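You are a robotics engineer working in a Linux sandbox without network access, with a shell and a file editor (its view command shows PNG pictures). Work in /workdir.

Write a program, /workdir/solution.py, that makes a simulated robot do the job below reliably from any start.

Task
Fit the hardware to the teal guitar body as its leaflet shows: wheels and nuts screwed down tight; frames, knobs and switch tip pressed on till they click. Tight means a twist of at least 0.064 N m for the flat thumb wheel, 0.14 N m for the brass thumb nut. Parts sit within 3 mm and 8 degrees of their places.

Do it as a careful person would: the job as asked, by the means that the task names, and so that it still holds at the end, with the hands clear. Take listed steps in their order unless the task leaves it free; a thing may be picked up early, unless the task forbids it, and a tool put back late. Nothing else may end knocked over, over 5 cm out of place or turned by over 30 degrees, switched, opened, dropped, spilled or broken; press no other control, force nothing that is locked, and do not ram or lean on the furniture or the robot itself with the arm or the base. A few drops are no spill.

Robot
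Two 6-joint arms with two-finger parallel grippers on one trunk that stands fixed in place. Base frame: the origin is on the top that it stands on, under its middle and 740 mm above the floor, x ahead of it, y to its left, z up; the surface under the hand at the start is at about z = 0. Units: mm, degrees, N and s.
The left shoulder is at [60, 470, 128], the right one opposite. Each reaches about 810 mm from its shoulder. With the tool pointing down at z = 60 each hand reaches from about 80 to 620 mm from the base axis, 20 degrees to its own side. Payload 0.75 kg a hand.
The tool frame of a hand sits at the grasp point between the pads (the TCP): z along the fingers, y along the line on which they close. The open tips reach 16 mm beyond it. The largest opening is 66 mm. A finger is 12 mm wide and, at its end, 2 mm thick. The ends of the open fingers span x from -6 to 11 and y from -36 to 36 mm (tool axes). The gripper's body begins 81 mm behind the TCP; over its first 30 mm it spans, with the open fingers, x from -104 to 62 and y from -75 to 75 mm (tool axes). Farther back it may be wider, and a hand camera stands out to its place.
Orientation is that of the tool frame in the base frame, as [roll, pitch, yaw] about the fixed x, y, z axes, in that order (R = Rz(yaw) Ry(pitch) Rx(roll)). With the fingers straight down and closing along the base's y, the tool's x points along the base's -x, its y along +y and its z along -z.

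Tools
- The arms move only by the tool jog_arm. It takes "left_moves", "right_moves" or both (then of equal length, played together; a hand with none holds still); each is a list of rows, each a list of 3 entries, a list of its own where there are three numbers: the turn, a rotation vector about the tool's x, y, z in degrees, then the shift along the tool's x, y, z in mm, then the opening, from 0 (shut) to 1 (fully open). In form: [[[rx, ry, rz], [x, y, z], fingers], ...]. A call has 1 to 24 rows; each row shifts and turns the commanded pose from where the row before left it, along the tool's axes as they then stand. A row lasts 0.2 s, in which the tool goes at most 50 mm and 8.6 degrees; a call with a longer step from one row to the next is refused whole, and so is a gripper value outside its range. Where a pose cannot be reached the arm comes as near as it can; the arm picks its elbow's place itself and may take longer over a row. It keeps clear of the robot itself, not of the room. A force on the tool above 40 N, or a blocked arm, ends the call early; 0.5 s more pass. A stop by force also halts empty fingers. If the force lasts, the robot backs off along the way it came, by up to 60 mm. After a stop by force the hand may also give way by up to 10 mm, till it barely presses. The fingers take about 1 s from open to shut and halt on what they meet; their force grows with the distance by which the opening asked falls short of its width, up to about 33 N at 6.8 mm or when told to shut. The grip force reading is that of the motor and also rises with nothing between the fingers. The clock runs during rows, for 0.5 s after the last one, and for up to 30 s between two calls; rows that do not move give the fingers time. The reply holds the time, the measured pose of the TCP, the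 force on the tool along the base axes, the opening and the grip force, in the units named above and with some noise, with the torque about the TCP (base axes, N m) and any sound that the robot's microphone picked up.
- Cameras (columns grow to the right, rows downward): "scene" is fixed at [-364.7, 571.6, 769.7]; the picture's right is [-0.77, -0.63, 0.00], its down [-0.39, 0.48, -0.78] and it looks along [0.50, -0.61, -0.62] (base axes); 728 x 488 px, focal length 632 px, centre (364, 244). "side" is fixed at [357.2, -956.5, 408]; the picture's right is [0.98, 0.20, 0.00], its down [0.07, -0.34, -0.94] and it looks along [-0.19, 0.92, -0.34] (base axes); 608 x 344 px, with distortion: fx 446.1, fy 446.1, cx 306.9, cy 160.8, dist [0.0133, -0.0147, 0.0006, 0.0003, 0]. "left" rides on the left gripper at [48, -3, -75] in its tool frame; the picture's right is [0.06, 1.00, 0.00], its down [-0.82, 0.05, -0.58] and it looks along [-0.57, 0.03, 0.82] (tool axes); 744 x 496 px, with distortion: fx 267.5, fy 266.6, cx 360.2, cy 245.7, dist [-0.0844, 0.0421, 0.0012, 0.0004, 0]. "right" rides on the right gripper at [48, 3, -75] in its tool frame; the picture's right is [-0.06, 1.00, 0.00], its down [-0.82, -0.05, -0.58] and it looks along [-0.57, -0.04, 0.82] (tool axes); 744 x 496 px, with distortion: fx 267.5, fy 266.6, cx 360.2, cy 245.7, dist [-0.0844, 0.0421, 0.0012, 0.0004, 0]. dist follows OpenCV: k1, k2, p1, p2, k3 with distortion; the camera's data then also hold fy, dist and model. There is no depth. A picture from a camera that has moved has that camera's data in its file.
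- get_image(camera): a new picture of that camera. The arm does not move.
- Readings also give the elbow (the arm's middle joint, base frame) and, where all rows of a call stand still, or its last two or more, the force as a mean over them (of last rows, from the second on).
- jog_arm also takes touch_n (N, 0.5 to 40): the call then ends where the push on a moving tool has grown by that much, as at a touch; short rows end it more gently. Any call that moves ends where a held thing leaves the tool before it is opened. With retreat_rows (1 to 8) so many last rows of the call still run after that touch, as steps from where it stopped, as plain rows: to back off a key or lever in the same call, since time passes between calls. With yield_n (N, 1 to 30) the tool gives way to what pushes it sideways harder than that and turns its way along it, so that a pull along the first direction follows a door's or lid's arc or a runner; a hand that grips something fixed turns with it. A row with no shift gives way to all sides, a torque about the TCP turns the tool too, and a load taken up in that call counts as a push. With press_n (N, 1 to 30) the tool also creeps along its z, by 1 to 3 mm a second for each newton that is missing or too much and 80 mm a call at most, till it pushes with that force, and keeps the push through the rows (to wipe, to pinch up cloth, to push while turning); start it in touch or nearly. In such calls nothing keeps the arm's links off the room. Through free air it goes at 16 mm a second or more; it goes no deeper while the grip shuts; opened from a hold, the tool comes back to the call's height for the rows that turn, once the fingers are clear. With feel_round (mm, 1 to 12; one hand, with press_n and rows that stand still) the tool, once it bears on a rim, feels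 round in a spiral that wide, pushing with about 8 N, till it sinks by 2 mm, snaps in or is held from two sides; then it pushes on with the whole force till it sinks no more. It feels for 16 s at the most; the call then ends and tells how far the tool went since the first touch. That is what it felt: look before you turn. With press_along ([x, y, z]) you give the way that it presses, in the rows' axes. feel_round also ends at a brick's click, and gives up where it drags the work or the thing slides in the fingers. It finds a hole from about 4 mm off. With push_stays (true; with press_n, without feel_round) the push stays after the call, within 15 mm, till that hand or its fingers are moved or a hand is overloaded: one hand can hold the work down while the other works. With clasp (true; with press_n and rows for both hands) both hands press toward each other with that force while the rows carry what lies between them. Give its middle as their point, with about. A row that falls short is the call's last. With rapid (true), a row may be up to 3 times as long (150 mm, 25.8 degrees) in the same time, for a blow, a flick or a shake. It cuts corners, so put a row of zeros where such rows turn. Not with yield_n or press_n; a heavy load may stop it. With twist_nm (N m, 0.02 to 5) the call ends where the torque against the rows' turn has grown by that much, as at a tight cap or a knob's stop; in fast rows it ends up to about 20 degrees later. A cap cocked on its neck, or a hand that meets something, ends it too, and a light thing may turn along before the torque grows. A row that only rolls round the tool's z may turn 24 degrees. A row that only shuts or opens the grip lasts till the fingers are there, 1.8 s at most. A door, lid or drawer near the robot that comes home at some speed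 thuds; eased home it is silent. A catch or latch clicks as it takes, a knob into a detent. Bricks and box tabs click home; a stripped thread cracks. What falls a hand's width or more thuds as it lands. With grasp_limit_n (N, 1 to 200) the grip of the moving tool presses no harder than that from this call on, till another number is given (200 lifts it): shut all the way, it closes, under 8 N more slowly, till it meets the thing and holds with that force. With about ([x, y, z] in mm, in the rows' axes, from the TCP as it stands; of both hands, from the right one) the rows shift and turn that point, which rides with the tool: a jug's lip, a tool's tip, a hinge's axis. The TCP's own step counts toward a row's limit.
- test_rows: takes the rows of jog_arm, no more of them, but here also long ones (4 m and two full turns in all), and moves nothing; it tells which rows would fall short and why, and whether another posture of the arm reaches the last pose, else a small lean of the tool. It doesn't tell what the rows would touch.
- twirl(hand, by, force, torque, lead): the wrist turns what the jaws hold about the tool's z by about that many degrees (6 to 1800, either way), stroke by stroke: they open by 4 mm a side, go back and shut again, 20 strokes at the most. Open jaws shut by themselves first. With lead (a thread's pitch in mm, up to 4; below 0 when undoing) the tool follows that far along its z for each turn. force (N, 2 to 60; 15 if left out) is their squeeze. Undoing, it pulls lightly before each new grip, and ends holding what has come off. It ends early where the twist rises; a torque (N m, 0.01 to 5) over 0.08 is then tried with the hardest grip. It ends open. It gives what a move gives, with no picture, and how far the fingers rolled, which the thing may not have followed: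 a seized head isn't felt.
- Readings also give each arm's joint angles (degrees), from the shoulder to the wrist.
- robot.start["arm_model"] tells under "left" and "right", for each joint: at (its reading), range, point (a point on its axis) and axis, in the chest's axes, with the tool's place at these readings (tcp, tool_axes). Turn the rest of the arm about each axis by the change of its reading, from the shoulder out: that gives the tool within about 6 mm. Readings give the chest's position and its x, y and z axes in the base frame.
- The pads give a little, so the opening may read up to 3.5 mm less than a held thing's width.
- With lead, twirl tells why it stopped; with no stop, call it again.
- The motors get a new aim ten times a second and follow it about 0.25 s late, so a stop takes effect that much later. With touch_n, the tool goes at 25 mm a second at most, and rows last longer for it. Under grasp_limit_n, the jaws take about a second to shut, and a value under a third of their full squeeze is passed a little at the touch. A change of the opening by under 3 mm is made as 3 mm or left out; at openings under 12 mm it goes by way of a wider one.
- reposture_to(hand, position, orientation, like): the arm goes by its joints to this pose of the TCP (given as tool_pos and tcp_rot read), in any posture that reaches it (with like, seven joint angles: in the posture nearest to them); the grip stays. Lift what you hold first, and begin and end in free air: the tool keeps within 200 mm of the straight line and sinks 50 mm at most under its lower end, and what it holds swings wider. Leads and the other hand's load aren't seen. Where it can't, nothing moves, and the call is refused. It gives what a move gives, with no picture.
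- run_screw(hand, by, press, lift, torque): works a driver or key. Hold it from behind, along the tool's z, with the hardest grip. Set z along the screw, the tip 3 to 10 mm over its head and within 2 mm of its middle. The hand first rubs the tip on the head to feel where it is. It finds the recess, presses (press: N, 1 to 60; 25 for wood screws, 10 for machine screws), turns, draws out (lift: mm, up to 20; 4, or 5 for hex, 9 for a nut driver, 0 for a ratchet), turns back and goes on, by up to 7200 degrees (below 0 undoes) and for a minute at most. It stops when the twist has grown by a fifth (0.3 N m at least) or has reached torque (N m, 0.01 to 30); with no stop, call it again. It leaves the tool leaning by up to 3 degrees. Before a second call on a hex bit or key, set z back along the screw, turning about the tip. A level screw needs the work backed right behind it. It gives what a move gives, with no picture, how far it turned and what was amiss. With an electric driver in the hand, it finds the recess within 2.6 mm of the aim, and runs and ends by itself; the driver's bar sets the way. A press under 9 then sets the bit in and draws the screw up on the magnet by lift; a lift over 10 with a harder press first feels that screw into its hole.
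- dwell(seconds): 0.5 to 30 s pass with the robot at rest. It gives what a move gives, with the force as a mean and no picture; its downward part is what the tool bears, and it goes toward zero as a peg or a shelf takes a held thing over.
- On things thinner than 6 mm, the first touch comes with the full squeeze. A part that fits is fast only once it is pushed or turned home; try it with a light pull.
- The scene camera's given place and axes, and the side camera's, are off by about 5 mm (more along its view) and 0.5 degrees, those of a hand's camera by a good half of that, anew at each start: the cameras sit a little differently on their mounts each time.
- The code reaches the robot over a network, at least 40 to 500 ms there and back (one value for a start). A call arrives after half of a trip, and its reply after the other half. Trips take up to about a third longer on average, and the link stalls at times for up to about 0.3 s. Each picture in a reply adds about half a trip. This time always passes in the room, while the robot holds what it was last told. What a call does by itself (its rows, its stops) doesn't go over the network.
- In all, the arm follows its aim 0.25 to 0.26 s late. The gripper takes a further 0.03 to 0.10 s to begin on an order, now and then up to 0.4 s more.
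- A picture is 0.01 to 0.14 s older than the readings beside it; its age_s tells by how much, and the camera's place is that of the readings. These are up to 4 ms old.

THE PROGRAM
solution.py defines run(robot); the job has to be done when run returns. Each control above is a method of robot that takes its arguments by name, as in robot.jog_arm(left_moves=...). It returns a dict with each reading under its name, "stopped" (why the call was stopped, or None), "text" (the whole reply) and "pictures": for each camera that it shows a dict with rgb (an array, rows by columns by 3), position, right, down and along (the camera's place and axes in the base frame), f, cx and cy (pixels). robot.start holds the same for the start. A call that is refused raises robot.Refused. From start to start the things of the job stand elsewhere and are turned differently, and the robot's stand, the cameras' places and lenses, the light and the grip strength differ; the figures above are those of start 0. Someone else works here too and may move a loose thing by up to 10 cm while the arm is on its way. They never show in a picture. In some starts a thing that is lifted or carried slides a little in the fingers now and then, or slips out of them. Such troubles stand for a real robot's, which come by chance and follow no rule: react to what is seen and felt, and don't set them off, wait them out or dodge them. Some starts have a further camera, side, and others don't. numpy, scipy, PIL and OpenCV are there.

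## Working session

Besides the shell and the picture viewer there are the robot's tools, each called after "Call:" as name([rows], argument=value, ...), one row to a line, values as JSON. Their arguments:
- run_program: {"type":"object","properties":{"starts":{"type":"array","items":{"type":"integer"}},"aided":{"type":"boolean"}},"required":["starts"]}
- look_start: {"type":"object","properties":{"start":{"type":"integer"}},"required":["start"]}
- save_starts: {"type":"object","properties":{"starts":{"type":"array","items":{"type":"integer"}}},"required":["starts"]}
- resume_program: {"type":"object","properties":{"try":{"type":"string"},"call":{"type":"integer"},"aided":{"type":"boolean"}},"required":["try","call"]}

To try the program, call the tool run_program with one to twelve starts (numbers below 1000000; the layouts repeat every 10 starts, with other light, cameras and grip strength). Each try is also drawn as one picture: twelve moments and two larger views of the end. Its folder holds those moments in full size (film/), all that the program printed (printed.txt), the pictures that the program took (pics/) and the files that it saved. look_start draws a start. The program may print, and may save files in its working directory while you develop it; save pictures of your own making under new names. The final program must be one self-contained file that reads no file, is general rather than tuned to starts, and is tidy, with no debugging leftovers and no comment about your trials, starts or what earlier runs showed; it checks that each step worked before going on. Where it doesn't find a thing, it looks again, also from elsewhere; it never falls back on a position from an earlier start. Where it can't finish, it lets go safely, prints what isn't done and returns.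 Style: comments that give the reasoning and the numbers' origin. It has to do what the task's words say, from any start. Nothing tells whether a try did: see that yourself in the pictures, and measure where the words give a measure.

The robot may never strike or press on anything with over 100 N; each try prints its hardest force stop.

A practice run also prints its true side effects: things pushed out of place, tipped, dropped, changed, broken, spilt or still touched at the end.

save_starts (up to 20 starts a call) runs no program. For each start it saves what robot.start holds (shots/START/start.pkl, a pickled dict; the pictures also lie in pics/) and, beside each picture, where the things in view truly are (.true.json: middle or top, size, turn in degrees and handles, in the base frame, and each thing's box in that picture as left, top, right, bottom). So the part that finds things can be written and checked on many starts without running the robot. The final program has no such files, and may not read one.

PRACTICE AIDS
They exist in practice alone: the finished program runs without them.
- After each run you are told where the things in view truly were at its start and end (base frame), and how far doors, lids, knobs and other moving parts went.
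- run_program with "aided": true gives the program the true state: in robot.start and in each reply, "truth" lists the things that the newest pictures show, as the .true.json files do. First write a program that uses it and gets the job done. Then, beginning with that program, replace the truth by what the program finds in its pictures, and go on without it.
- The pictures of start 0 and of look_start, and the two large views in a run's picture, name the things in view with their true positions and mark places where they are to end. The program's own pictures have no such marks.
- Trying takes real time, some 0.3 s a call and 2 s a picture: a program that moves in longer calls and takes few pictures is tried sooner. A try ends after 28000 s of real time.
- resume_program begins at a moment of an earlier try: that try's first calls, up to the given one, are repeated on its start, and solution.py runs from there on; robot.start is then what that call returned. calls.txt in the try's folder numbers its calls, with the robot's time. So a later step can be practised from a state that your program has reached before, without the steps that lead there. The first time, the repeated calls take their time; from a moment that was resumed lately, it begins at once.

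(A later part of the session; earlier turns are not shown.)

```bash
cd /workdir && cat src/7_find*
```

```text
# ---------------------------------------------------------------- finding the parts

class Mosaic:
    """The edges of many pictures, laid into a plan of the bench at any height.

    Only edges that truly lie at that height fall on the same spot in all the pictures.
    """

    CELL, BLUR = 1.5, 1.6
    SLANT = 1.2   # tangent of the steepest slant at which a picture is still used

    def __init__(self, pictures):
        self.pictures = pictures
        eyes = np.array([picture.camera[:3, 3] for picture in pictures])
        self.corner = (eyes[:, :2] - eyes[:, 2:]).min(0).clip((-100, -560), None)
        far = (eyes[:, :2] + eyes[:, 2:]).max(0).clip(None, (720, 560))
        self.size = tuple(((far - self.corner) / self.CELL).astype(int))
        cells = np.stack(np.meshgrid(*[np.arange(2, n, 4) for n in self.size], indexing="ij"), -1)
        points = np.dstack([self.corner + cells * self.CELL, np.full(cells.shape[:2], 15)])
        views = sum(picture.shows(picture.pixels(points)) & self.steep(points - picture.camera[:3, 3])
                    for picture in pictures)
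        self.views = cv2.resize(views.astype(np.float32), self.size[::-1]).clip(1, None)
        edges = []
        for picture, eye in zip(pictures, eyes):
            rays, strength = copy(picture).edge_rays()   # the copy takes its blurred images with it
            steep = self.steep(rays[:, 0])
            edges.append((np.tile(eye, (steep.sum(), 1, 1)), rays[steep, :, :2] / rays[steep, :, 2:],
                          strength[steep]))
        self.eyes, self.slants, self.strengths = map(np.concatenate, zip(*edges))

    def steep(self, rays):
        return norm(rays[..., :2], axis=-1) < -self.SLANT * rays[..., 2]

    def draw(self, points, steps, weights, size):
        """Two planes with the length of the edges in each cell, by their doubled direction angle."""
        cells = np.round(points / self.CELL).astype(int)
        inside = np.all((cells >= 0) & (cells < size), axis=1)
        values = (weights * (steps @ (1, 1j)) ** 2 / (norm(steps, axis=1) + 1e-9))[inside]
        index = np.ravel_multi_index(cells[inside].T, size)
        return [np.bincount(index, part, np.prod(size)).reshape(size).astype(np.float32)
                for part in (values.real, values.imag)]

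    def plan(self, height):
        ends = self.eyes[..., :2] + self.slants * (height - self.eyes[..., 2:]) - self.corner
        planes = self.draw(ends.mean(1), ends[:, 1] - ends[:, 0], self.strengths, self.size)
        planes = [cv2.GaussianBlur(plane / self.views, (0, 0), self.BLUR / self.CELL) for plane in planes]
        return [plane / (np.hypot(*planes) / 0.4).clip(1) for plane in planes]

    def matches(self, shape, rest, period, allowed, count):
        """The poses at which a shape, lying as in rest but shifted and turned, fits the edges best."""
        points, directions = shape.contour(apply(inv(rest), (0, 0, 1e4)), smallest=8)
        points, directions = apply(rest, points), directions @ rest[:3, :3].T
        height = np.percentile(points[:, 2], 60)
        top = np.abs(points[:, 2] - height) < (3.5 if lean(rest) < 0.1 else 9)
        points, directions = points[top], directions[top]
        across = points[:, :2] / np.abs(points[:, :2]).max(0)
        sides = np.eye(4)[np.c_[across, -across].argmax(1)]
        radius = norm(points[:, :2], axis=1).max()
        half, planes, found = int(radius / self.CELL) + 2, self.plan(height), []
        for yaw in np.arange(0, max(period, 1e-3), min(3.5 / radius, 0.26)):
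            at, along = (apply(turn(2, yaw), a)[:, :2] for a in (points, directions))
            pattern = self.draw(at + half * self.CELL, along, 1 / len(at), (2 * half + 1,) * 2)
            score = sum(cv2.filter2D(a, -1, b, borderType=cv2.BORDER_CONSTANT) for a, b in zip(planes, pattern))
            peaks = np.argwhere((score > 0.1) & (score >= 0.9 * cv2.dilate(score, np.ones((5, 5)))))
            peaks = peaks[allowed(self.corner + peaks * self.CELL)]
            # One long edge can outdo a small part, so the two weakest of its four sides count.
            wanted = (along @ (1, 1j)) ** 2
            uv = (peaks[:, None] + at / self.CELL)[..., ::-1]
            each = lookup(planes[0], uv) * wanted.real + lookup(planes[1], uv) * wanted.imag
            merit = np.sort(each @ sides / sides.sum(0).clip(1), axis=1)[:, :2].mean(1)
            found += [(merit[i], self.corner + peaks[i] * self.CELL, yaw) for i in np.argsort(-merit)[:200]]
        chosen = []
        for merit, at, yaw in sorted(found, key=lambda f: -f[0]):
            # A part on its side looks much the same from either end, so both ends get a chance.
            if len(chosen) < count and all(norm(at - other) > 9 or abs(wrap(yaw - turned)) > 0.45 * period > 1.5
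                                           for other, turned in chosen):
                chosen.append((at, yaw))
        return [standing(*at, 0, yaw) @ rest for at, yaw in chosen]


def shown(picture, shape, T):
    """The share of a shape's edges that a picture can show."""
    points = shape.contour(apply(inv(T), picture.camera[:3, 3]))[0]
    seen = apply(inv(picture.camera) @ T, points)
    return np.mean((seen[:, 2] > 15) & picture.shows(picture.project(seen)))


def appraise(pictures, shape, T):
    """Fit a shape in each of the nearest pictures that show it: its pose, mean support and the fits."""
    centre = apply(T, corner_points(shape).mean(0))
    near = sorted(pictures, key=lambda picture: norm(picture.camera[:3, 3] - centre))[:8]
    fits = []
    for picture in [picture for picture in near if shown(picture, shape, T) > 0.75][:4]:
        picture = picture.window(apply(T, corner_points(shape)))
        # Away from the guitar, where the arms were surveyed, a picture's pose is some mm off.
        start = search([picture], shape, [T], grid((5, 1), (5, 1), (0, 1)), keep=1)[0]
        fits.append((picture, fit([picture], shape, start, (2, 2, 0.7, 0.01, 0.01, 0.07), (),
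                                  (3, 2, 1.5), pivot=shift(*centre))))
    if not fits:
        return T, 0.0, []
    weights = np.array([f.support for _, f in fits]) + 1e-3
    step = np.average([to_vector(inv(T) @ f.pose) for _, f in fits], 0, weights ** 4)
    return T @ from_vector(step), weights.mean(), fits


def tint(picture, shape, T):
    """A shape's colour against the wood round it, as logarithms: brightness, and blue over red."""
    rims = corner_points(shape)
    centre = rims.mean(0)
    inside = picture.pixels(apply(T, centre + 0.75 * (rims - centre)))
    around = picture.pixels(apply(T, centre) + along_circle(norm(rims - centre, axis=1).max() + 12, 0)[0])
    rgb, wood = (lookup(picture.fine, uv[picture.shows(uv) | ~picture.shows(uv).any()]) + 3
                 for uv in (inside, around))
    rgb = np.log(rgb / np.median(wood, 0))
    return np.percentile(rgb.mean(1), 35), np.median(rgb[:, 2] - rgb[:, 0])


def colour_gap(kind, fits):
    """How unlike the kind a fitted thing looks."""
    if kind.shape is PICKUP:
        # Glare can make a black cover bright, but never over half as bright as its steel poles.
        poles = np.array([points.mean(0) for points, _ in PICKUP.marks])
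        cover, steel = ([np.median(lookup(picture.fine, picture.pixels(apply(f.pose, points)))) + 3
                         for picture, f in fits] for points in (poles * (0, 1, 1), poles))
        return float((np.mean(np.divide(cover, steel)) > 0.7) != (kind is SILVER_PICKUP))
    tints = np.array([tint(picture, kind.shape, f.pose) for picture, f in fits])
    if kind is SWITCH_TIP:
        # Cream lies between the wood (0 to 0.06) and steel (over 0.4).
        return 3 * abs(np.median(tints[:, 1]) - kind.colour[1]) + (tints[:, 0].max() < 0.15)
    # Glare bleaches brass, so the yellowest view counts.
    return (0.3 * abs(tints[:, 0].mean().clip(BLACK[0], SILVER[0]) - kind.colour[0])
            + abs(tints[:, 1].min().clip(-0.3, 0.4) - np.clip(kind.colour[1], -0.3, 0.4)))


def rests(kind, odd):
    """The ways in which a part may lie: its pose, the turn after which it looks the same, its floor.

    The odd ones are on the guitar, turned over, and half on a rack's edge.
    """
    usual, period = np.eye(4), 0 if kind.spins == ROUND else 2 * np.pi / kind.spins
    if kind is SWITCH_TIP:
        usual, period = lying(kind), 2 * np.pi
    if not odd:
        return [(shift(z=z) @ usual, period, min(z, BOARD)) for z in {0, BOARD, BOARD + kind.perch}]
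    ways = [(shift(z=BODY_HEIGHT) @ usual, period, BODY_HEIGHT)]
    if kind.spins == ROUND and kind.height > 5:
        other, period = (np.eye(4), 0) if kind is SWITCH_TIP else (lying(kind), 2 * np.pi)
        ways += [(shift(z=z) @ other, period, z) for z in (0, BOARD, BODY_HEIGHT)]
        for angle in (-20, 20) if kind is SWITCH_TIP else (18, 32):
            tipped = turn(0, angle * DEG) @ usual
            ways.append((shift(z=-underside(kind, tipped)) @ tipped, 2 * np.pi, BOARD))
    return ways


def spot(picture, kind, T, reach, floors):
    """Fit a part that lies within reach of the pose T, in a picture from close by.

    floors are the heights of what it may lie on; with more than one it may also be tilted.
    """
    centre, upright = shift(*middle(kind, T)), lean(T) < 8 * DEG
    if kind.spins < ROUND:
        yaws = np.arange(-0.6 * reach, 0.6 * reach + 1, 2)
    else:
        yaws = [0] if upright or reach < 5 else np.arange(0, 360, 15)
    lifts = np.subtract(floors, underside(kind, T)) if reach > 5 else [0]
    poses = [shift(z=z) @ centre @ turn(2, yaw * DEG) @ inv(centre) @ T for yaw in yaws for z in lifts]
    spin = 1e-4 if kind.spins == ROUND and upright else 0.1

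    def refit(start, tilt):
        return fit([picture], kind.shape, start, (4, 4, 1.2, tilt, tilt, spin), pivot=shift(*middle(kind, start)))

    starts = search([picture], kind.shape, poses, grid((reach, 0.8), (reach, 0.8), (0, 1)), keep=5)
    best = max((refit(start, 0.01) for start in starts), key=lambda f: f.support)
    if len(floors) > 1 and best.support < 0.75:
        tilted = max((refit(refit(start, 0.2).pose, 0.2) for start in starts), key=lambda f: f.support)
        return tilted if tilted.support > best.support + 0.15 else best
    return best


def squared(kind, grip):
    """A part's pose in the tool's axes once the jaws have squared it up and centred it."""
    centre, axis = apply(grip, (0, 0, kind.grip)), grip[:3, 2]
    across = grip[:3, 0] * np.sign(grip[1, 0]) if kind.spins < ROUND else (0, 1, 0) - axis[1] * axis
    righting = Rotation.align_vectors([(0, 1, 0)], [across])[0].as_matrix()
    return pose(righting, centre * (1, 0, 1)) @ shift(*-centre) @ grip


def spot_in_hand(pictures, kind, grip):
    """Fit a held part, in the tool's axes.  It can only slide down, or turn about the closing line."""
    down = -pictures[-1].tool[2, :3]
    pads = shift(*PAD) @ turn(1, np.arctan2(down[0], down[2]))
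    pictures = [copy(picture) for picture in pictures]
    for picture in pictures:
        picture.camera = picture.arm.mount
    spread = np.array([0.7, 0.3, 1.6, 0.015, 0.03, 0.1 if kind is PICKGUARD else 0.015])
    near = fit(pictures, kind.shape, grip, spread, pivot=pads)
    if near.support < 0.9:
        poses = [pads @ turn(1, a * DEG) @ inv(pads) @ grip for a in range(-24, 25, 4)]
        far = max((fit(pictures, kind.shape, T, spread * (2, 1, 1, 1, 3, 1), pivot=pads)
                   for T in search(pictures, kind.shape, poses, grid((9, 0.7), (0, 1), (9, 0.7)))),
                  key=lambda f: f.support)
        if far.support > near.support + 0.15:
            return far
    return near


def spot_seated(picture, step, place, others):
    """Fit a part at its place: home, or caught higher up, level or tipped."""
    kind, heights = step.kind, np.arange(0, step.entry - step.seat + 2, 3)
    home = fit([picture], kind.shape, place, (1, 1, 2, 0.04, 0.04, 0.03), others)
    if home.support > 0.9 * kind.clarity:
        return home
    angles = (-16, -8, 8, 16) if kind.height < kind.width else ()   # a tall part would have toppled
    tips = [np.eye(4)] + [turn(axis, angle * DEG) for axis in (0, 1) for angle in angles]
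    poses = [shift(z=z) @ place @ tip for z in heights for tip in tips]
    caught = max((fit([picture], kind.shape, T, (2, 2, 2, 0.1, 0.1, 0.05), others)
                  for T in search([picture], kind.shape, poses, grid((4, 1), (4, 1), (0, 1)), keep=5)),
                 key=lambda f: f.support)
    return caught if caught.support > home.support + 0.15 else home


def spot_body(picture, body, others, reach=0):
    """Fit the body near a pose; others are the things that may hide some of it."""
    starts = [body]
    if reach:
        starts += search([picture], BODY, [body @ turn(2, a * DEG) for a in range(-4, 5)],
                         grid((reach, 1), (reach, 1), (0, 1)), blur=1.5, keep=2)
    return max((fit([picture], BODY, T, (3, 3, 2, 0.01, 0.01, 0.02), others, (5, 3, 2, 1.5)) for T in starts),
               key=lambda f: f.support)


def spot_body_roughly(picture, start, others=()):
    return fit([picture], BODY, start, [10] * 3 + [0.07] * 3, others, (16, 12, 8, 5, 3, 2, 1.5))


def disc(radius, at):
    return along_circle(radius, 0, at)[0][:, :2]


class Part:
    def __init__(self, kind, pose):
        self.kind, self.pose = kind, pose


class Bench:
    """What is known to be where."""

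    def __init__(self, arms, body):
        self.body, self.loose, self.done, self.racks = body, [], [], {}
        self.phantoms = []   # the parts that seemed to be somewhere from afar, and were not
        # Till the leaflet has been found, all the bench behind the guitar is left alone.
        self.card, self.card_margin = standing(*apply(body, (175, 60, 0))[:2], 0), 90
        octagon = 110 * np.c_[np.cos((np.arange(8) + 0.5) * np.pi / 4), np.sin((np.arange(8) + 0.5) * np.pi / 4)]
        # The robot's trunk and the arms' feet, and the other jobs that lie left and right of this one.
        self.fixtures = [(75, disc(48, (0, 0))), (500, disc(30, (-15, 0))),
                         (40, rectangle(1000, 400, (300, 675))), (300, rectangle(300, 400, (660, 700))),
                         (100, rectangle(1000, 300, (300, -750)))]
        for arm in arms:
            self.fixtures += [(14, octagon + arm.shoulder[:2]), (300, disc(66, arm.shoulder[:2]))]

    def seat(self, step, body=None):
        return (self.body if body is None else body) @ standing(*step.at, step.seat, step.yaw)

    def fitted(self, body=None, without=None):
        return [(step.kind.shape, self.seat(step, body)) for step in self.done if step is not without]

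    def spare(self, kind):
        return [part for part in self.loose if part.kind is kind]

    def slab(self):
        return BODY_HEIGHT, apply(self.body, body_outline(6)[0])[:, :2]

    def terrain(self, without=None, racks=True):
        things = [(BODY, self.body)] + self.fitted()
        things += [(part.kind.shape, part.pose) for part in self.loose if part is not without]
        things += [(rack if racks else Shape(rack.solids[:1]), T) for rack, T in self.racks.items()]
        found = [column for thing in things for column in columns(*thing)]
        found.append(self.slab())
        # The leaflet leans back as a staircase; behind it stands the wall.
        for depth in range(0, 160, 10):
            strip = rectangle(200 - depth, CARD_WIDTH + 2 * self.card_margin, (100 + depth / 2, 0))
            found.append(((depth + 15) * np.tan(CARD_SLOPE), apply(self.card, np.c_[strip, np.zeros(4)])[:, :2]))
        found.append((500, rectangle(400, 1800, (self.card[0, 3] + 360, 0))))
        return Terrain(self.fixtures + found)

    def find_card(self, pictures):
        starts = [self.card @ turn(2, yaw * DEG) @ turn(1, -CARD_SLOPE) for yaw in np.arange(-9, 10, 1.5)]
        best = max((fit(pictures, CARD, T, (20, 20, 2, 0.003, 0.003, 0.1), pivot=shift(*T[:3, 3]), reaches=(8, 5, 3, 2))
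                    for T in search(pictures, CARD, starts, grid((75, 3), (120, 3), (0, 1)), blur=2.5)),
                   key=lambda f: f.support)
        if best.support > 0.35:
            self.card, self.card_margin = standing(*best.pose[:2, 3], 0, heading(best.pose)), 10

    def floors(self, part):
        """The heights at which a part may lie: at a rack it may be beside it, on its board or perched."""
        floor, terrain = underside(part.kind, part.pose), self.terrain(without=part, racks=False)
        rims = apply(part.pose, corner_points(part.kind.shape))
        heights = [z for z in {0, BOARD, BOARD + part.kind.perch}
                   if terrain.at(terrain.offers(min(z, BOARD)), rims).any() and abs(z - floor) < 9]
        return heights or [floor]

    def missing(self, kind):
        return sum(step.kind is kind and step not in self.done for step in STEPS) - len(self.spare(kind))

    def find_parts(self, pictures):
        """Find the racks in the pictures, and add the missing parts that they show to the loose ones."""
        if not pictures:
            return
        for part in list(self.loose):
            # One that someone has moved, or that a finger has pushed aside, is found anew.
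            _, support, fits = appraise(pictures, part.kind.shape, part.pose)
            if len(fits) > 2 and support < 0.55 * part.kind.clarity:
                note('   gone', part.kind.name, fmt(part.pose), round(support / part.kind.clarity, 2))   #D
                self.loose.remove(part)
        mosaic = Mosaic(pictures)
        for rack in (WHEEL_RACK, RING_RACK):
            self.find_rack(rack, mosaic)
        for odd in (False, True):
            for kind in KINDS:
                if self.missing(kind) > 0:
                    self.find_kind(kind, mosaic, odd)

    def find_rack(self, rack, mosaic):
        terrain = self.terrain(racks=False)
        for T in mosaic.matches(rack, np.eye(4), np.pi, lambda at: terrain.at(terrain.heights, at) < 25, 2):
            T, support, fits = appraise(mosaic.pictures, rack, T)
            note('   rack', fmt(T), round(support, 2), len(fits))   #D
            if support > 0.62 and np.median(terrain.at(terrain.near, apply(T, rack.solids[0].top[0]))) < 10:
                self.racks[rack] = standing(*T[:2, 3], 0, heading(T))
                return

    def known(self):
        """A height map of the posts and the known parts, grown by 5 mm: no other part can be in them."""
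        things = [(BODY, self.body)] + self.fitted() + [(part.kind.shape, part.pose) for part in self.loose]
        parts = Terrain([column for thing in things for column in columns(*thing)])
        return parts.grown(parts.heights, 5)

    def find_kind(self, kind, mosaic, odd):
        terrain, known, found = self.terrain(racks=False), self.known(), []
        for rest, period, floor in rests(kind, odd):
            # A part may be on a rack that has not been found.
            ground = Terrain([self.slab()]) if floor == BODY_HEIGHT else terrain
            allowed = ground.offers(0 if floor == BOARD and len(self.racks) < 2 else floor)
            allowed &= known < floor + 3.5   # a part may lie on something as flat as the switch ring
            count = 14 if kind is SWITCH_TIP and not odd else 6   # the tip has few edges to stand out by
            for T in mosaic.matches(kind.shape, rest, period, lambda at: terrain.at(allowed, at), count):
                T, support, fits = appraise(mosaic.pictures, kind.shape, T)
                # From afar a true part has three quarters of its clarity or more, other things about 0.6.
                merit = support / kind.clarity - 0.2 * sum(
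                    part.kind is kind and norm(middle(kind, T) - middle(kind, part.pose)) < 10
                    for part in self.phantoms)
                if merit > 0.68:
                    gap = colour_gap(kind, fits) if floor < BODY_HEIGHT else 0
                    # At a wrong height the pictures disagree about where it is.
                    scatter = norm(np.std([middle(kind, f.pose) for _, f in fits], 0))
                    note('   cand', kind.name, fmt(T), round(merit, 2), round(gap, 2), round(scatter, 1), len(fits))   #D
                    found += [(merit - gap / 2 - scatter / 20, T)] if gap < 0.55 else []
        for _, T in sorted(found, key=lambda f: -f[0]):
            rims = apply(T, corner_points(kind.shape))
            inside = terrain.at(known, np.vstack([rims.mean(0), rims])) > rims[:, 2].min() + 4.5
            if self.missing(kind) > 0 and inside.mean() < 0.5 and not inside[0]:
                self.loose.append(Part(kind, T))
                known = self.known()
```

```bash
cd /workdir && cat src/6_plan.py src/1_base.py
```

```text
# ---------------------------------------------------------------- room for the hand

def block(*ranges, step=20):
    axes = [np.linspace(a, b, int((b - a) / step) + 2) for a, b in ranges]
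    return np.stack(np.meshgrid(*axes), -1).reshape(-1, 3)


# Behind the fingers (tool axes): their rail, the camera, the housing opposite it, the wrist.
HAND_POINTS = np.vstack([block((-45, 62), (-75, 75), (-111, -81)), block((36, 62), (-15, 15), (-81, -68)),
                         block((-104, -45), (-25, 25), (-111, -84)),
                         block((-125, -45), (-25, 25), (-160, -111), step=28),
                         block((-35, 35), (-35, 35), (-235, -111), step=40)])


def finger_points(opening):
    """The fingers are wedges that widen all round from a tip of 9 by 2 mm."""
    return np.array([(x, side * (opening / 2 + y), 16.2 - s)
                     for s in (0, 4, 9, 15, 22, 30, 40, 52, 66, 82)
                     for x in np.linspace(-1 - 0.36 * s, 8 + 0.2 * s, 3)
                     for y in (0.1 * s, min(1.9 + 0.457 * s, 34)) for side in (-1, 1)])


def corner_points(shape):
    return np.vstack([rim[0] for solid in shape.solids for rim in (solid.top, solid.foot)])


def underside(kind, T):
    return apply(T, corner_points(kind.shape))[:, 2].min()


def middle(kind, T):
    return apply(T, (0, 0, kind.height / 2))


def columns(shape, T):
    """Height and plan outline of each of a shape's solids."""
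    solids = [apply(T, np.vstack([solid.top[0], solid.foot[0]])) for solid in shape.solids]
    return [(p[:, 2].max(), cv2.convexHull(p[:, :2].astype(np.float32))[:, 0]) for p in solids]


class Terrain:
    """A height map of all that the hand has to stay above.

    Nothing on the bench overhangs, so from a pose that is clear the way straight up is too.
    """

    CELL, CORNER, SIZE = 2.0, np.array([-300, -900]), (600, 900)

    def __init__(self, columns):
        heights = np.zeros(self.SIZE, np.float32)
        for height, outline in sorted(columns, key=lambda column: column[0]):
            cv2.fillPoly(heights, [self.cells(np.asarray(outline))[:, ::-1].copy()], float(height))
        # Things are grown by 2 mm for the fingers, which the camera guides, and by 10 mm for the rest.
        self.heights, self.near, self.wide = heights, self.grown(heights, 2), self.grown(heights, 10)

    def grown(self, heights, radius):
        n = 2 * int(radius / self.CELL) + 1
        return cv2.dilate(heights, cv2.getStructuringElement(cv2.MORPH_ELLIPSE, (n, n)))

    def cells(self, points):
        cells = np.round((points[..., :2] - self.CORNER) / self.CELL).astype(np.int32)
        return cells.clip(0, np.array(self.SIZE, np.int32) - 1)

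    def at(self, heights, points):
        cells = self.cells(np.asarray(points))
        return heights[cells[..., 0], cells[..., 1]]

    def offers(self, floor):
        """A map of where there is something to lie on at this height, give or take 10 mm sideways."""
        return self.grown((np.abs(self.heights - floor) < 2.5).astype(np.uint8), 10) > 0

    def room(self, heights, poses, points):
        """For each of an array of poses, the least height of its points over a map."""
        rooms = []
        for some in np.array_split(poses, len(poses) // 500 + 1):
            placed = points @ some[:, :3, :3].transpose(0, 2, 1) + some[:, None, :3, 3]
            rooms.append((placed[..., 2] - self.at(heights, placed)).min(1))
        return np.concatenate(rooms)


def raised(poses, heights):
    poses = poses.copy()
    poses[..., 2, 3] += heights
    return poses


def strain(arm, tools, rise=0):
    """How ill each of an array of poses suits the arm; infinite if it, or rise above it, is out of reach.

    Small steps are coarse with the elbow stretched or the wrist straight, and with the elbow
    folded the hand is close to the arm's own foot.
    """
    q = arm.angles(raised(tools, rise)) / DEG
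    cost = ((55 - q[:, 2]).clip(0) / 22) ** 2 + ((35 - q[:, 4]).clip(0) / 15) ** 2
    cost += ((q[:, 2] - 135).clip(0) / 15) ** 2
    cost += (q[:, 5] / 400) ** 2 + ((np.abs(q[:, 0]) - 68).clip(0) / 6) ** 2
    reached = arm.reaches(tools, 3 * DEG) & arm.reaches(raised(tools, rise), 3 * DEG)
    return np.where(reached, cost, np.inf)


def effort(arm, terrain, kind, tools, opening, rise):
    """The cost of working at each of an array of tool poses, and how far to stay above it.

    A slanting hand sees less well from where its camera is, and a crowded one may touch things.
    The fingertips keep 2.5 mm over what a part lies on, as they sink a little on shutting and
    would bear in its stead; a thin part leaves less room for that.
    """
    clearance = min(2.5, (kind.height - 2.5) / 2.6)
    cost, lift = np.full(len(tools), np.inf), np.zeros(len(tools))
    some = (tools[:, 2, 2] < -np.cos(58 * DEG)) & (np.abs(tools[:, 2, 1]) < np.sin(37 * DEG))
    cost[some] = strain(arm, tools[some], rise)
    some = np.isfinite(cost)
    T, fingers = tools[some], finger_points(opening)
    lift[some] = (clearance - terrain.room(terrain.near, T, fingers)).clip(0)
    crowding = (-1.5 - terrain.room(terrain.wide, T, fingers)).clip(0, 8)
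    headroom = terrain.room(terrain.wide, T, HAND_POINTS) + lift[some]
    slant, roll = np.arccos((-T[:, 2, 2]).clip(-1, 1)) / DEG, np.arcsin(T[:, 2, 1]) / DEG
    cost[some] += ((slant / 25) ** 2 + (roll / 10) ** 2 + (-T[:, 2, 0]).clip(0)
                   + lift[some] / 10 + (lift[some] - MOST_LIFT).clip(0) ** 2 + crowding / 8
                   + ((20 - headroom).clip(0) / 12) ** 2 + np.where(headroom < 6, np.inf, 0))
    return cost, lift


@lru_cache(None)
def grips(kind):
    """Tool poses in a part's axes: jaws across its width, at all slants about the closing line."""
    sides = (1, -1) if kind.spins == 1 else (1,)
    return np.array([shift(z=kind.grip) @ turn(2, side * np.pi / 2) @ turn(1, pitch * DEG)
                     @ DOWN @ shift(*-PAD)
                     for side in sides for pitch in range(-180, 180, 5)])


# By how much the jaws are wider than a part: to take it, to let it go, and at the least.
OPEN_GAP, RELEASE_GAP, SHUT_GAP = 14, 9, 3
PICK_RISE = 40      # from this far above its grip the camera finds a part
HOVERS = (32, 18, 9)   # from these heights over its place the camera guides a held part
MOST_LIFT = 3.5     # any higher than its grip, the pads would hardly cover a part
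# A part that lies at start is taken at the tool pose pick, with the jaws open to opening and a
# width of span between them.  purpose is "fit", "regrip" or "shove"; it is put down at goal.
Transfer = namedtuple("Transfer", "cost arm start pick opening span goal purpose")


class Holds:
    """The ways to hold a part that lies at T: a row for each grip, a column for each of its spins."""

    def __init__(self, arm, terrain, kind, T, gap=OPEN_GAP, rise=PICK_RISE):
        self.kind, self.parts = kind, spun(kind, T)
        cost, lift = effort(arm, terrain, kind, self.tools.reshape(-1, 4, 4), kind.width + gap, rise)
        cost[lift > MOST_LIFT] = np.inf
        self.cost, self.lift = (a.reshape(-1, kind.spins).astype(np.float32) for a in (cost, lift))

    @property
    def tools(self):
        return self.parts[None] @ grips(self.kind)[:, None]


def transfer(kind, picks, places, purpose):
    """The best arm and grip, from each arm's holds where the part is and where it is to be."""
    totals = {arm: picks[arm].cost.min(1) + places[arm].cost.min(1) for arm in picks}
    arm = min(totals, key=lambda arm: totals[arm].min())
    here, there, grip = picks[arm], places[arm], totals[arm].argmin()
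    i, j = here.cost[grip].argmin(), there.cost[grip].argmin()
    pick = shift(z=max(here.lift[grip, i], there.lift[grip, j])) @ here.parts[i] @ grips(kind)[grip]
    return Transfer(totals[arm][grip], arm, here.parts[i], pick,
                    min(kind.width + OPEN_GAP, FULL_OPENING), kind.width, there.parts[j], purpose)


def spun(kind, T):
    """The pose T turned in every way that leaves the part the same."""
    return np.array([T @ turn(2, 2 * np.pi * i / kind.spins) for i in range(kind.spins)])


def lying(kind):
    return shift(z=kind.width / 2) @ turn(0, np.pi / 2) @ shift(z=-kind.height / 2)


def free_spots(terrain, kind):
    """Poses on the bare bench in which a part may be put down for a new grip."""
    yaws = np.arange(0, 2 * np.pi / kind.spins, 30 * DEG)
    rests = [turn(2, yaw) for yaw in yaws]
    if kind.spins == ROUND and kind.height > kind.width / 2:
        rests += [turn(2, yaw) @ lying(kind) for yaw in np.arange(12) * 30 * DEG]
    spots = np.array([shift(x + 330, y) @ rest for x, y in grid((180, 60), (420, 60)) for rest in rests])
    return spots[terrain.room(terrain.wide, spots, corner_points(kind.shape) * 1.3) > -3]


def plan(arms, bench, part, step):
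    """The next transfer of a part toward a step's place: straight there, or to a spot for a new grip."""
    kind, terrain, goal = part.kind, bench.terrain(without=part), bench.seat(step)

    def each(T, *options):
        return {arm: Holds(arm, terrain, kind, T, *options) for arm in arms}

    picks, places = each(part.pose), each(goal, SHUT_GAP, step.entry - step.seat + HOVERS[0])
    for arm in arms:
        if step.finish == "screw":   # the hand has to turn about the thread's axis
            places[arm].cost[places[arm].tools[..., 2, 2] > -0.999] = np.inf
        if kind is SWITCH_RING and RING_RACK in bench.racks and part.pose[2, 3] > BOARD + 4:
            # The ribs under the ring reach its rim, and jaws that caught them would lift the whole
            # rack.  They leave the most room for jaws that close across the rack.
            picks[arm].cost[:] += 30 * (picks[arm].tools[..., :3, 1] @ bench.racks[RING_RACK][:3, 0]) ** 2
    stages = None
    for _ in range(30):
        best = transfer(kind, picks, places, "fit")
        if best.cost > DETOUR + 1 and any(np.isfinite(here.cost).any() for here in picks.values()):
            if stages is None:
                stages = [(spot, each(spot)) for spot in free_spots(terrain, kind)]
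            for spot, stops in stages:
                first, second = transfer(kind, picks, stops, "regrip"), transfer(kind, stops, places, "fit")
                # A spot from which it does not go on is still better than none: the next may do.
                total = first.cost + min(second.cost, 40 + norm(spot[:2, 3] - goal[:2, 3]) / 20) + DETOUR
                best = min(best, first._replace(cost=total), key=lambda option: option.cost)
        if not np.isfinite(best.cost) or best.arm.allows(best.pick):
            return best
        # The robot itself is in the way, so all holds within 12 degrees of this one are dropped.
        here = picks[best.arm]
        here.cost[(here.tools[..., :3, :3] * best.pick[:3, :3]).sum((2, 3)) > 1 + 2 * np.cos(12 * DEG)] = np.inf
    return best._replace(cost=np.inf)


def pinches(kind, T):
    """Rough grips on a part, askew or off its middle: their cost, tool poses, opening and span."""
    z = max(apply(T, (0, 0, kind.grip))[2], middle(kind, T)[2])
    pieces = [kind.shape] + [Shape([bar]) for bar in kind.shape.solids if kind is CREAM_FRAME]
    slants = np.array([turn(2, flip) @ turn(1, pitch * DEG) @ DOWN @ shift(*-PAD)
                       for flip in (0, np.pi) for pitch in range(-55, 56, 5)])
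    for piece in pieces:
        centre, size, angle = cv2.minAreaRect(apply(T, corner_points(piece))[:, :2].astype(np.float32))
        for yaw, (length, span) in ((angle, size), (angle + 90, size[::-1])):
            # The pads hold up to some 40 degrees askew; a finger is 14 mm wide where it meets a part.
            for askew in np.array([0, -18, 18, -27, 27, -35, 35]) * DEG:
                opening = span / np.cos(askew) + 14 * abs(np.tan(askew)) + RELEASE_GAP
                for along in (0, -0.25, 0.25) if length > 60 else (0,):
                    if opening <= FULL_OPENING:
                        at = standing(*centre, z, yaw * DEG) @ shift(along * length) @ turn(2, askew)
                        yield 8 * askew ** 2 + 4 * abs(along), at @ slants, opening, span


def plan_shove(arms, bench, part):
    """For a part that no proper grip fits: pinch it and draw it across the bench to a better spot."""
    kind, terrain, start = part.kind, bench.terrain(without=part), part.pose
    options = []
    for price, tools, opening, span in pinches(kind, start):
        for arm in arms:
            cost, lift = effort(arm, terrain, kind, tools, opening, PICK_RISE)
            options += [Transfer(price + cost[i], arm, start, raised(tools[i], lift[i]), opening, span, None, "shove")
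                        for i in np.nonzero(np.isfinite(cost) & (lift < MOST_LIFT))[0]]
    rims, spots = corner_points(kind.shape), []
    for step in grid((140, 20), (140, 20), (0, 1)):
        way = np.array([shift(*s * step) @ start for s in np.linspace(0.15, 1, 18)])
        if (30 < norm(step) < 150 and terrain.room(terrain.near, way, rims).min() > -3
                and terrain.room(terrain.wide, way[-1:], rims)[0] > -3):
            ease = min(Holds(arm, terrain, kind, way[-1]).cost.min() for arm in arms)
            spots.append((min(ease, 60 - step[0] / 10) + norm(step) / 50, step))
    for option in sorted(options, key=lambda option: option.cost)[:300:5]:
        for _, step in sorted(spots, key=lambda spot: spot[0]):
            way = np.array([shift(*s * step) @ option.pick for s in np.linspace(0, 1, 12)])
            cost, lift = effort(option.arm, terrain, kind, way, option.opening, PICK_RISE)
            if np.isfinite(cost).all() and lift.max() < MOST_LIFT:
                if option.arm.allows(option.pick):
                    return option._replace(goal=shift(*step) @ start)
                break
    raise Trouble("it lies where no hand can take it")


DETOUR = 3.0                    # the cost of putting a part down and taking it up again
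TRAVEL_HEIGHT = 90              # 20 mm over the tallest of the guitar's hardware
SIGHT = np.array([-0.33, 0, 0.944])   # tool axes; toward the part of the picture that the fingers leave free


def viewpoint(arm, terrain, point, distance, yaw, pitch=0.0):
    """A tool pose from which the camera sees the point, as near as may be to a yaw and pitch."""
    turns = grid((180 * DEG, 15 * DEG), (40 * DEG, 10 * DEG))
    tools = np.array([turn(2, yaw + a) @ turn(1, pitch + b) @ DOWN for a, b in turns])
    tools[:, :3, 3] = point - tools[:, :3, :3] @ (arm.mount[:3, 3] + distance * SIGHT)
    cost = strain(arm, tools) / 4 + ((turns / (40 * DEG, 20 * DEG)) ** 2).sum(1)
    room = terrain.room(terrain.wide, tools, np.vstack([HAND_POINTS, finger_points(arm.opening)]))
    cost[room < 25] = np.inf
    for i in np.argsort(cost)[:12]:
        if np.isfinite(cost[i]) and arm.allows(tools[i]):
            return tools[i]
    raise NoWay("the camera cannot get to see it")


def parking(arm):
    """Out of the other hand's way and clear of the work, near to where the hands start."""
    return standing(300, 380 * np.sign(arm.shoulder[1]), 220) @ DOWN


def travel(arm, terrain, T, load=np.zeros((0, 3))):
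    """Go up, swing over and come down at T.  load has the points of a held part, in tool axes."""
    points = np.vstack([finger_points(arm.opening), load])
    margin = np.array([0, 2, 6, 2, 4, 0]) * DEG

    def overhead(P):
        lack = max(TRAVEL_HEIGHT - apply(P, np.vstack([points, HAND_POINTS]))[:, 2].min(), 0)
        options = raised(np.array([P] * 11), np.linspace(lack, 0, 11))
        return options[np.argmax(np.r_[arm.reaches(options[:-1], margin), True])]

    up, over = overhead(arm.tool), overhead(T)
    first, last, park = arm.inverse(np.array([up, over, parking(arm)]))
    midway = arm.forward((first + last) / 2)
    # Near the leaflet there may be no room for the hand to roll; at its parking place there is.
    aside = [arm.forward(np.r_[park[:5], q[5]]) for q in (first, last)]
    for stops in ([], [shift(z=40) @ midway], [shift(z=90) @ midway], [parking(arm)], aside):
        q = arm.inverse(np.array([up] + stops + [over]))
        way = np.array([arm.forward(p) for a, b in zip(q, q[1:]) for p in np.linspace(a, b, 30)])
        room = np.minimum(terrain.room(terrain.wide, way, points), terrain.room(terrain.wide, way, HAND_POINTS))
        if room.min() > min(12, room[0] - 1, room[-1] - 1) and all(arm.reaches(P) for P in stops):
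            arm.follow(arm.line(up, 30) + stops + [over] + arm.line(T, 30, over))
            return
    raise NoWay("the hand has no clear way")
"""Fit the hardware to the guitar body, in the order of its leaflet.

Units are mm, N and radians; poses are 4x4 matrices in the base frame.
"""
import re
from collections import namedtuple
from copy import copy
from functools import cached_property, lru_cache

import cv2
import numpy as np
from scipy.interpolate import CubicSpline
from scipy.spatial.transform import Rotation

DEG = np.pi / 180
inv = np.linalg.inv
norm = np.linalg.norm


# ---------------------------------------------------------------- poses

def pose(rotation=None, position=(0, 0, 0)):
    T = np.eye(4)
    if rotation is not None:
        T[:3, :3] = rotation
    T[:3, 3] = position
    return T


def shift(x=0.0, y=0.0, z=0.0):
    return pose(None, (x, y, z))


def turn(axis, angle):
    """Rotation about the x, y or z axis (0, 1, 2)."""
    i, j = (axis + 1) % 3, (axis + 2) % 3
    T = np.eye(4)
    T[i, i] = T[j, j] = np.cos(angle)
    T[j, i] = np.sin(angle)
    T[i, j] = -T[j, i]
    return T


def from_vector(v):
    """Pose from a shift and a rotation vector."""
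    return pose(cv2.Rodrigues(np.array(v[3:], float))[0], v[:3])


def to_vector(T):
    return np.r_[T[:3, 3], Rotation.from_matrix(T[:3, :3]).as_rotvec()]


def apply(T, points):
    return np.asarray(points, float) @ T[:3, :3].T + T[:3, 3]


def wrap(angle, period=2 * np.pi):
    return (angle + period / 2) % period - period / 2


def heading(T):
    return np.arctan2(T[1, 0], T[0, 0])


def lean(T):
    """Angle between a pose's z axis and straight up."""
    return np.arccos(np.clip(T[2, 2], -1, 1))


def standing(x, y, z, yaw=0.0):
    return shift(x, y, z) @ turn(2, yaw)


DOWN = turn(1, np.pi)   # fingers down, closing along y, camera on the robot's side
```

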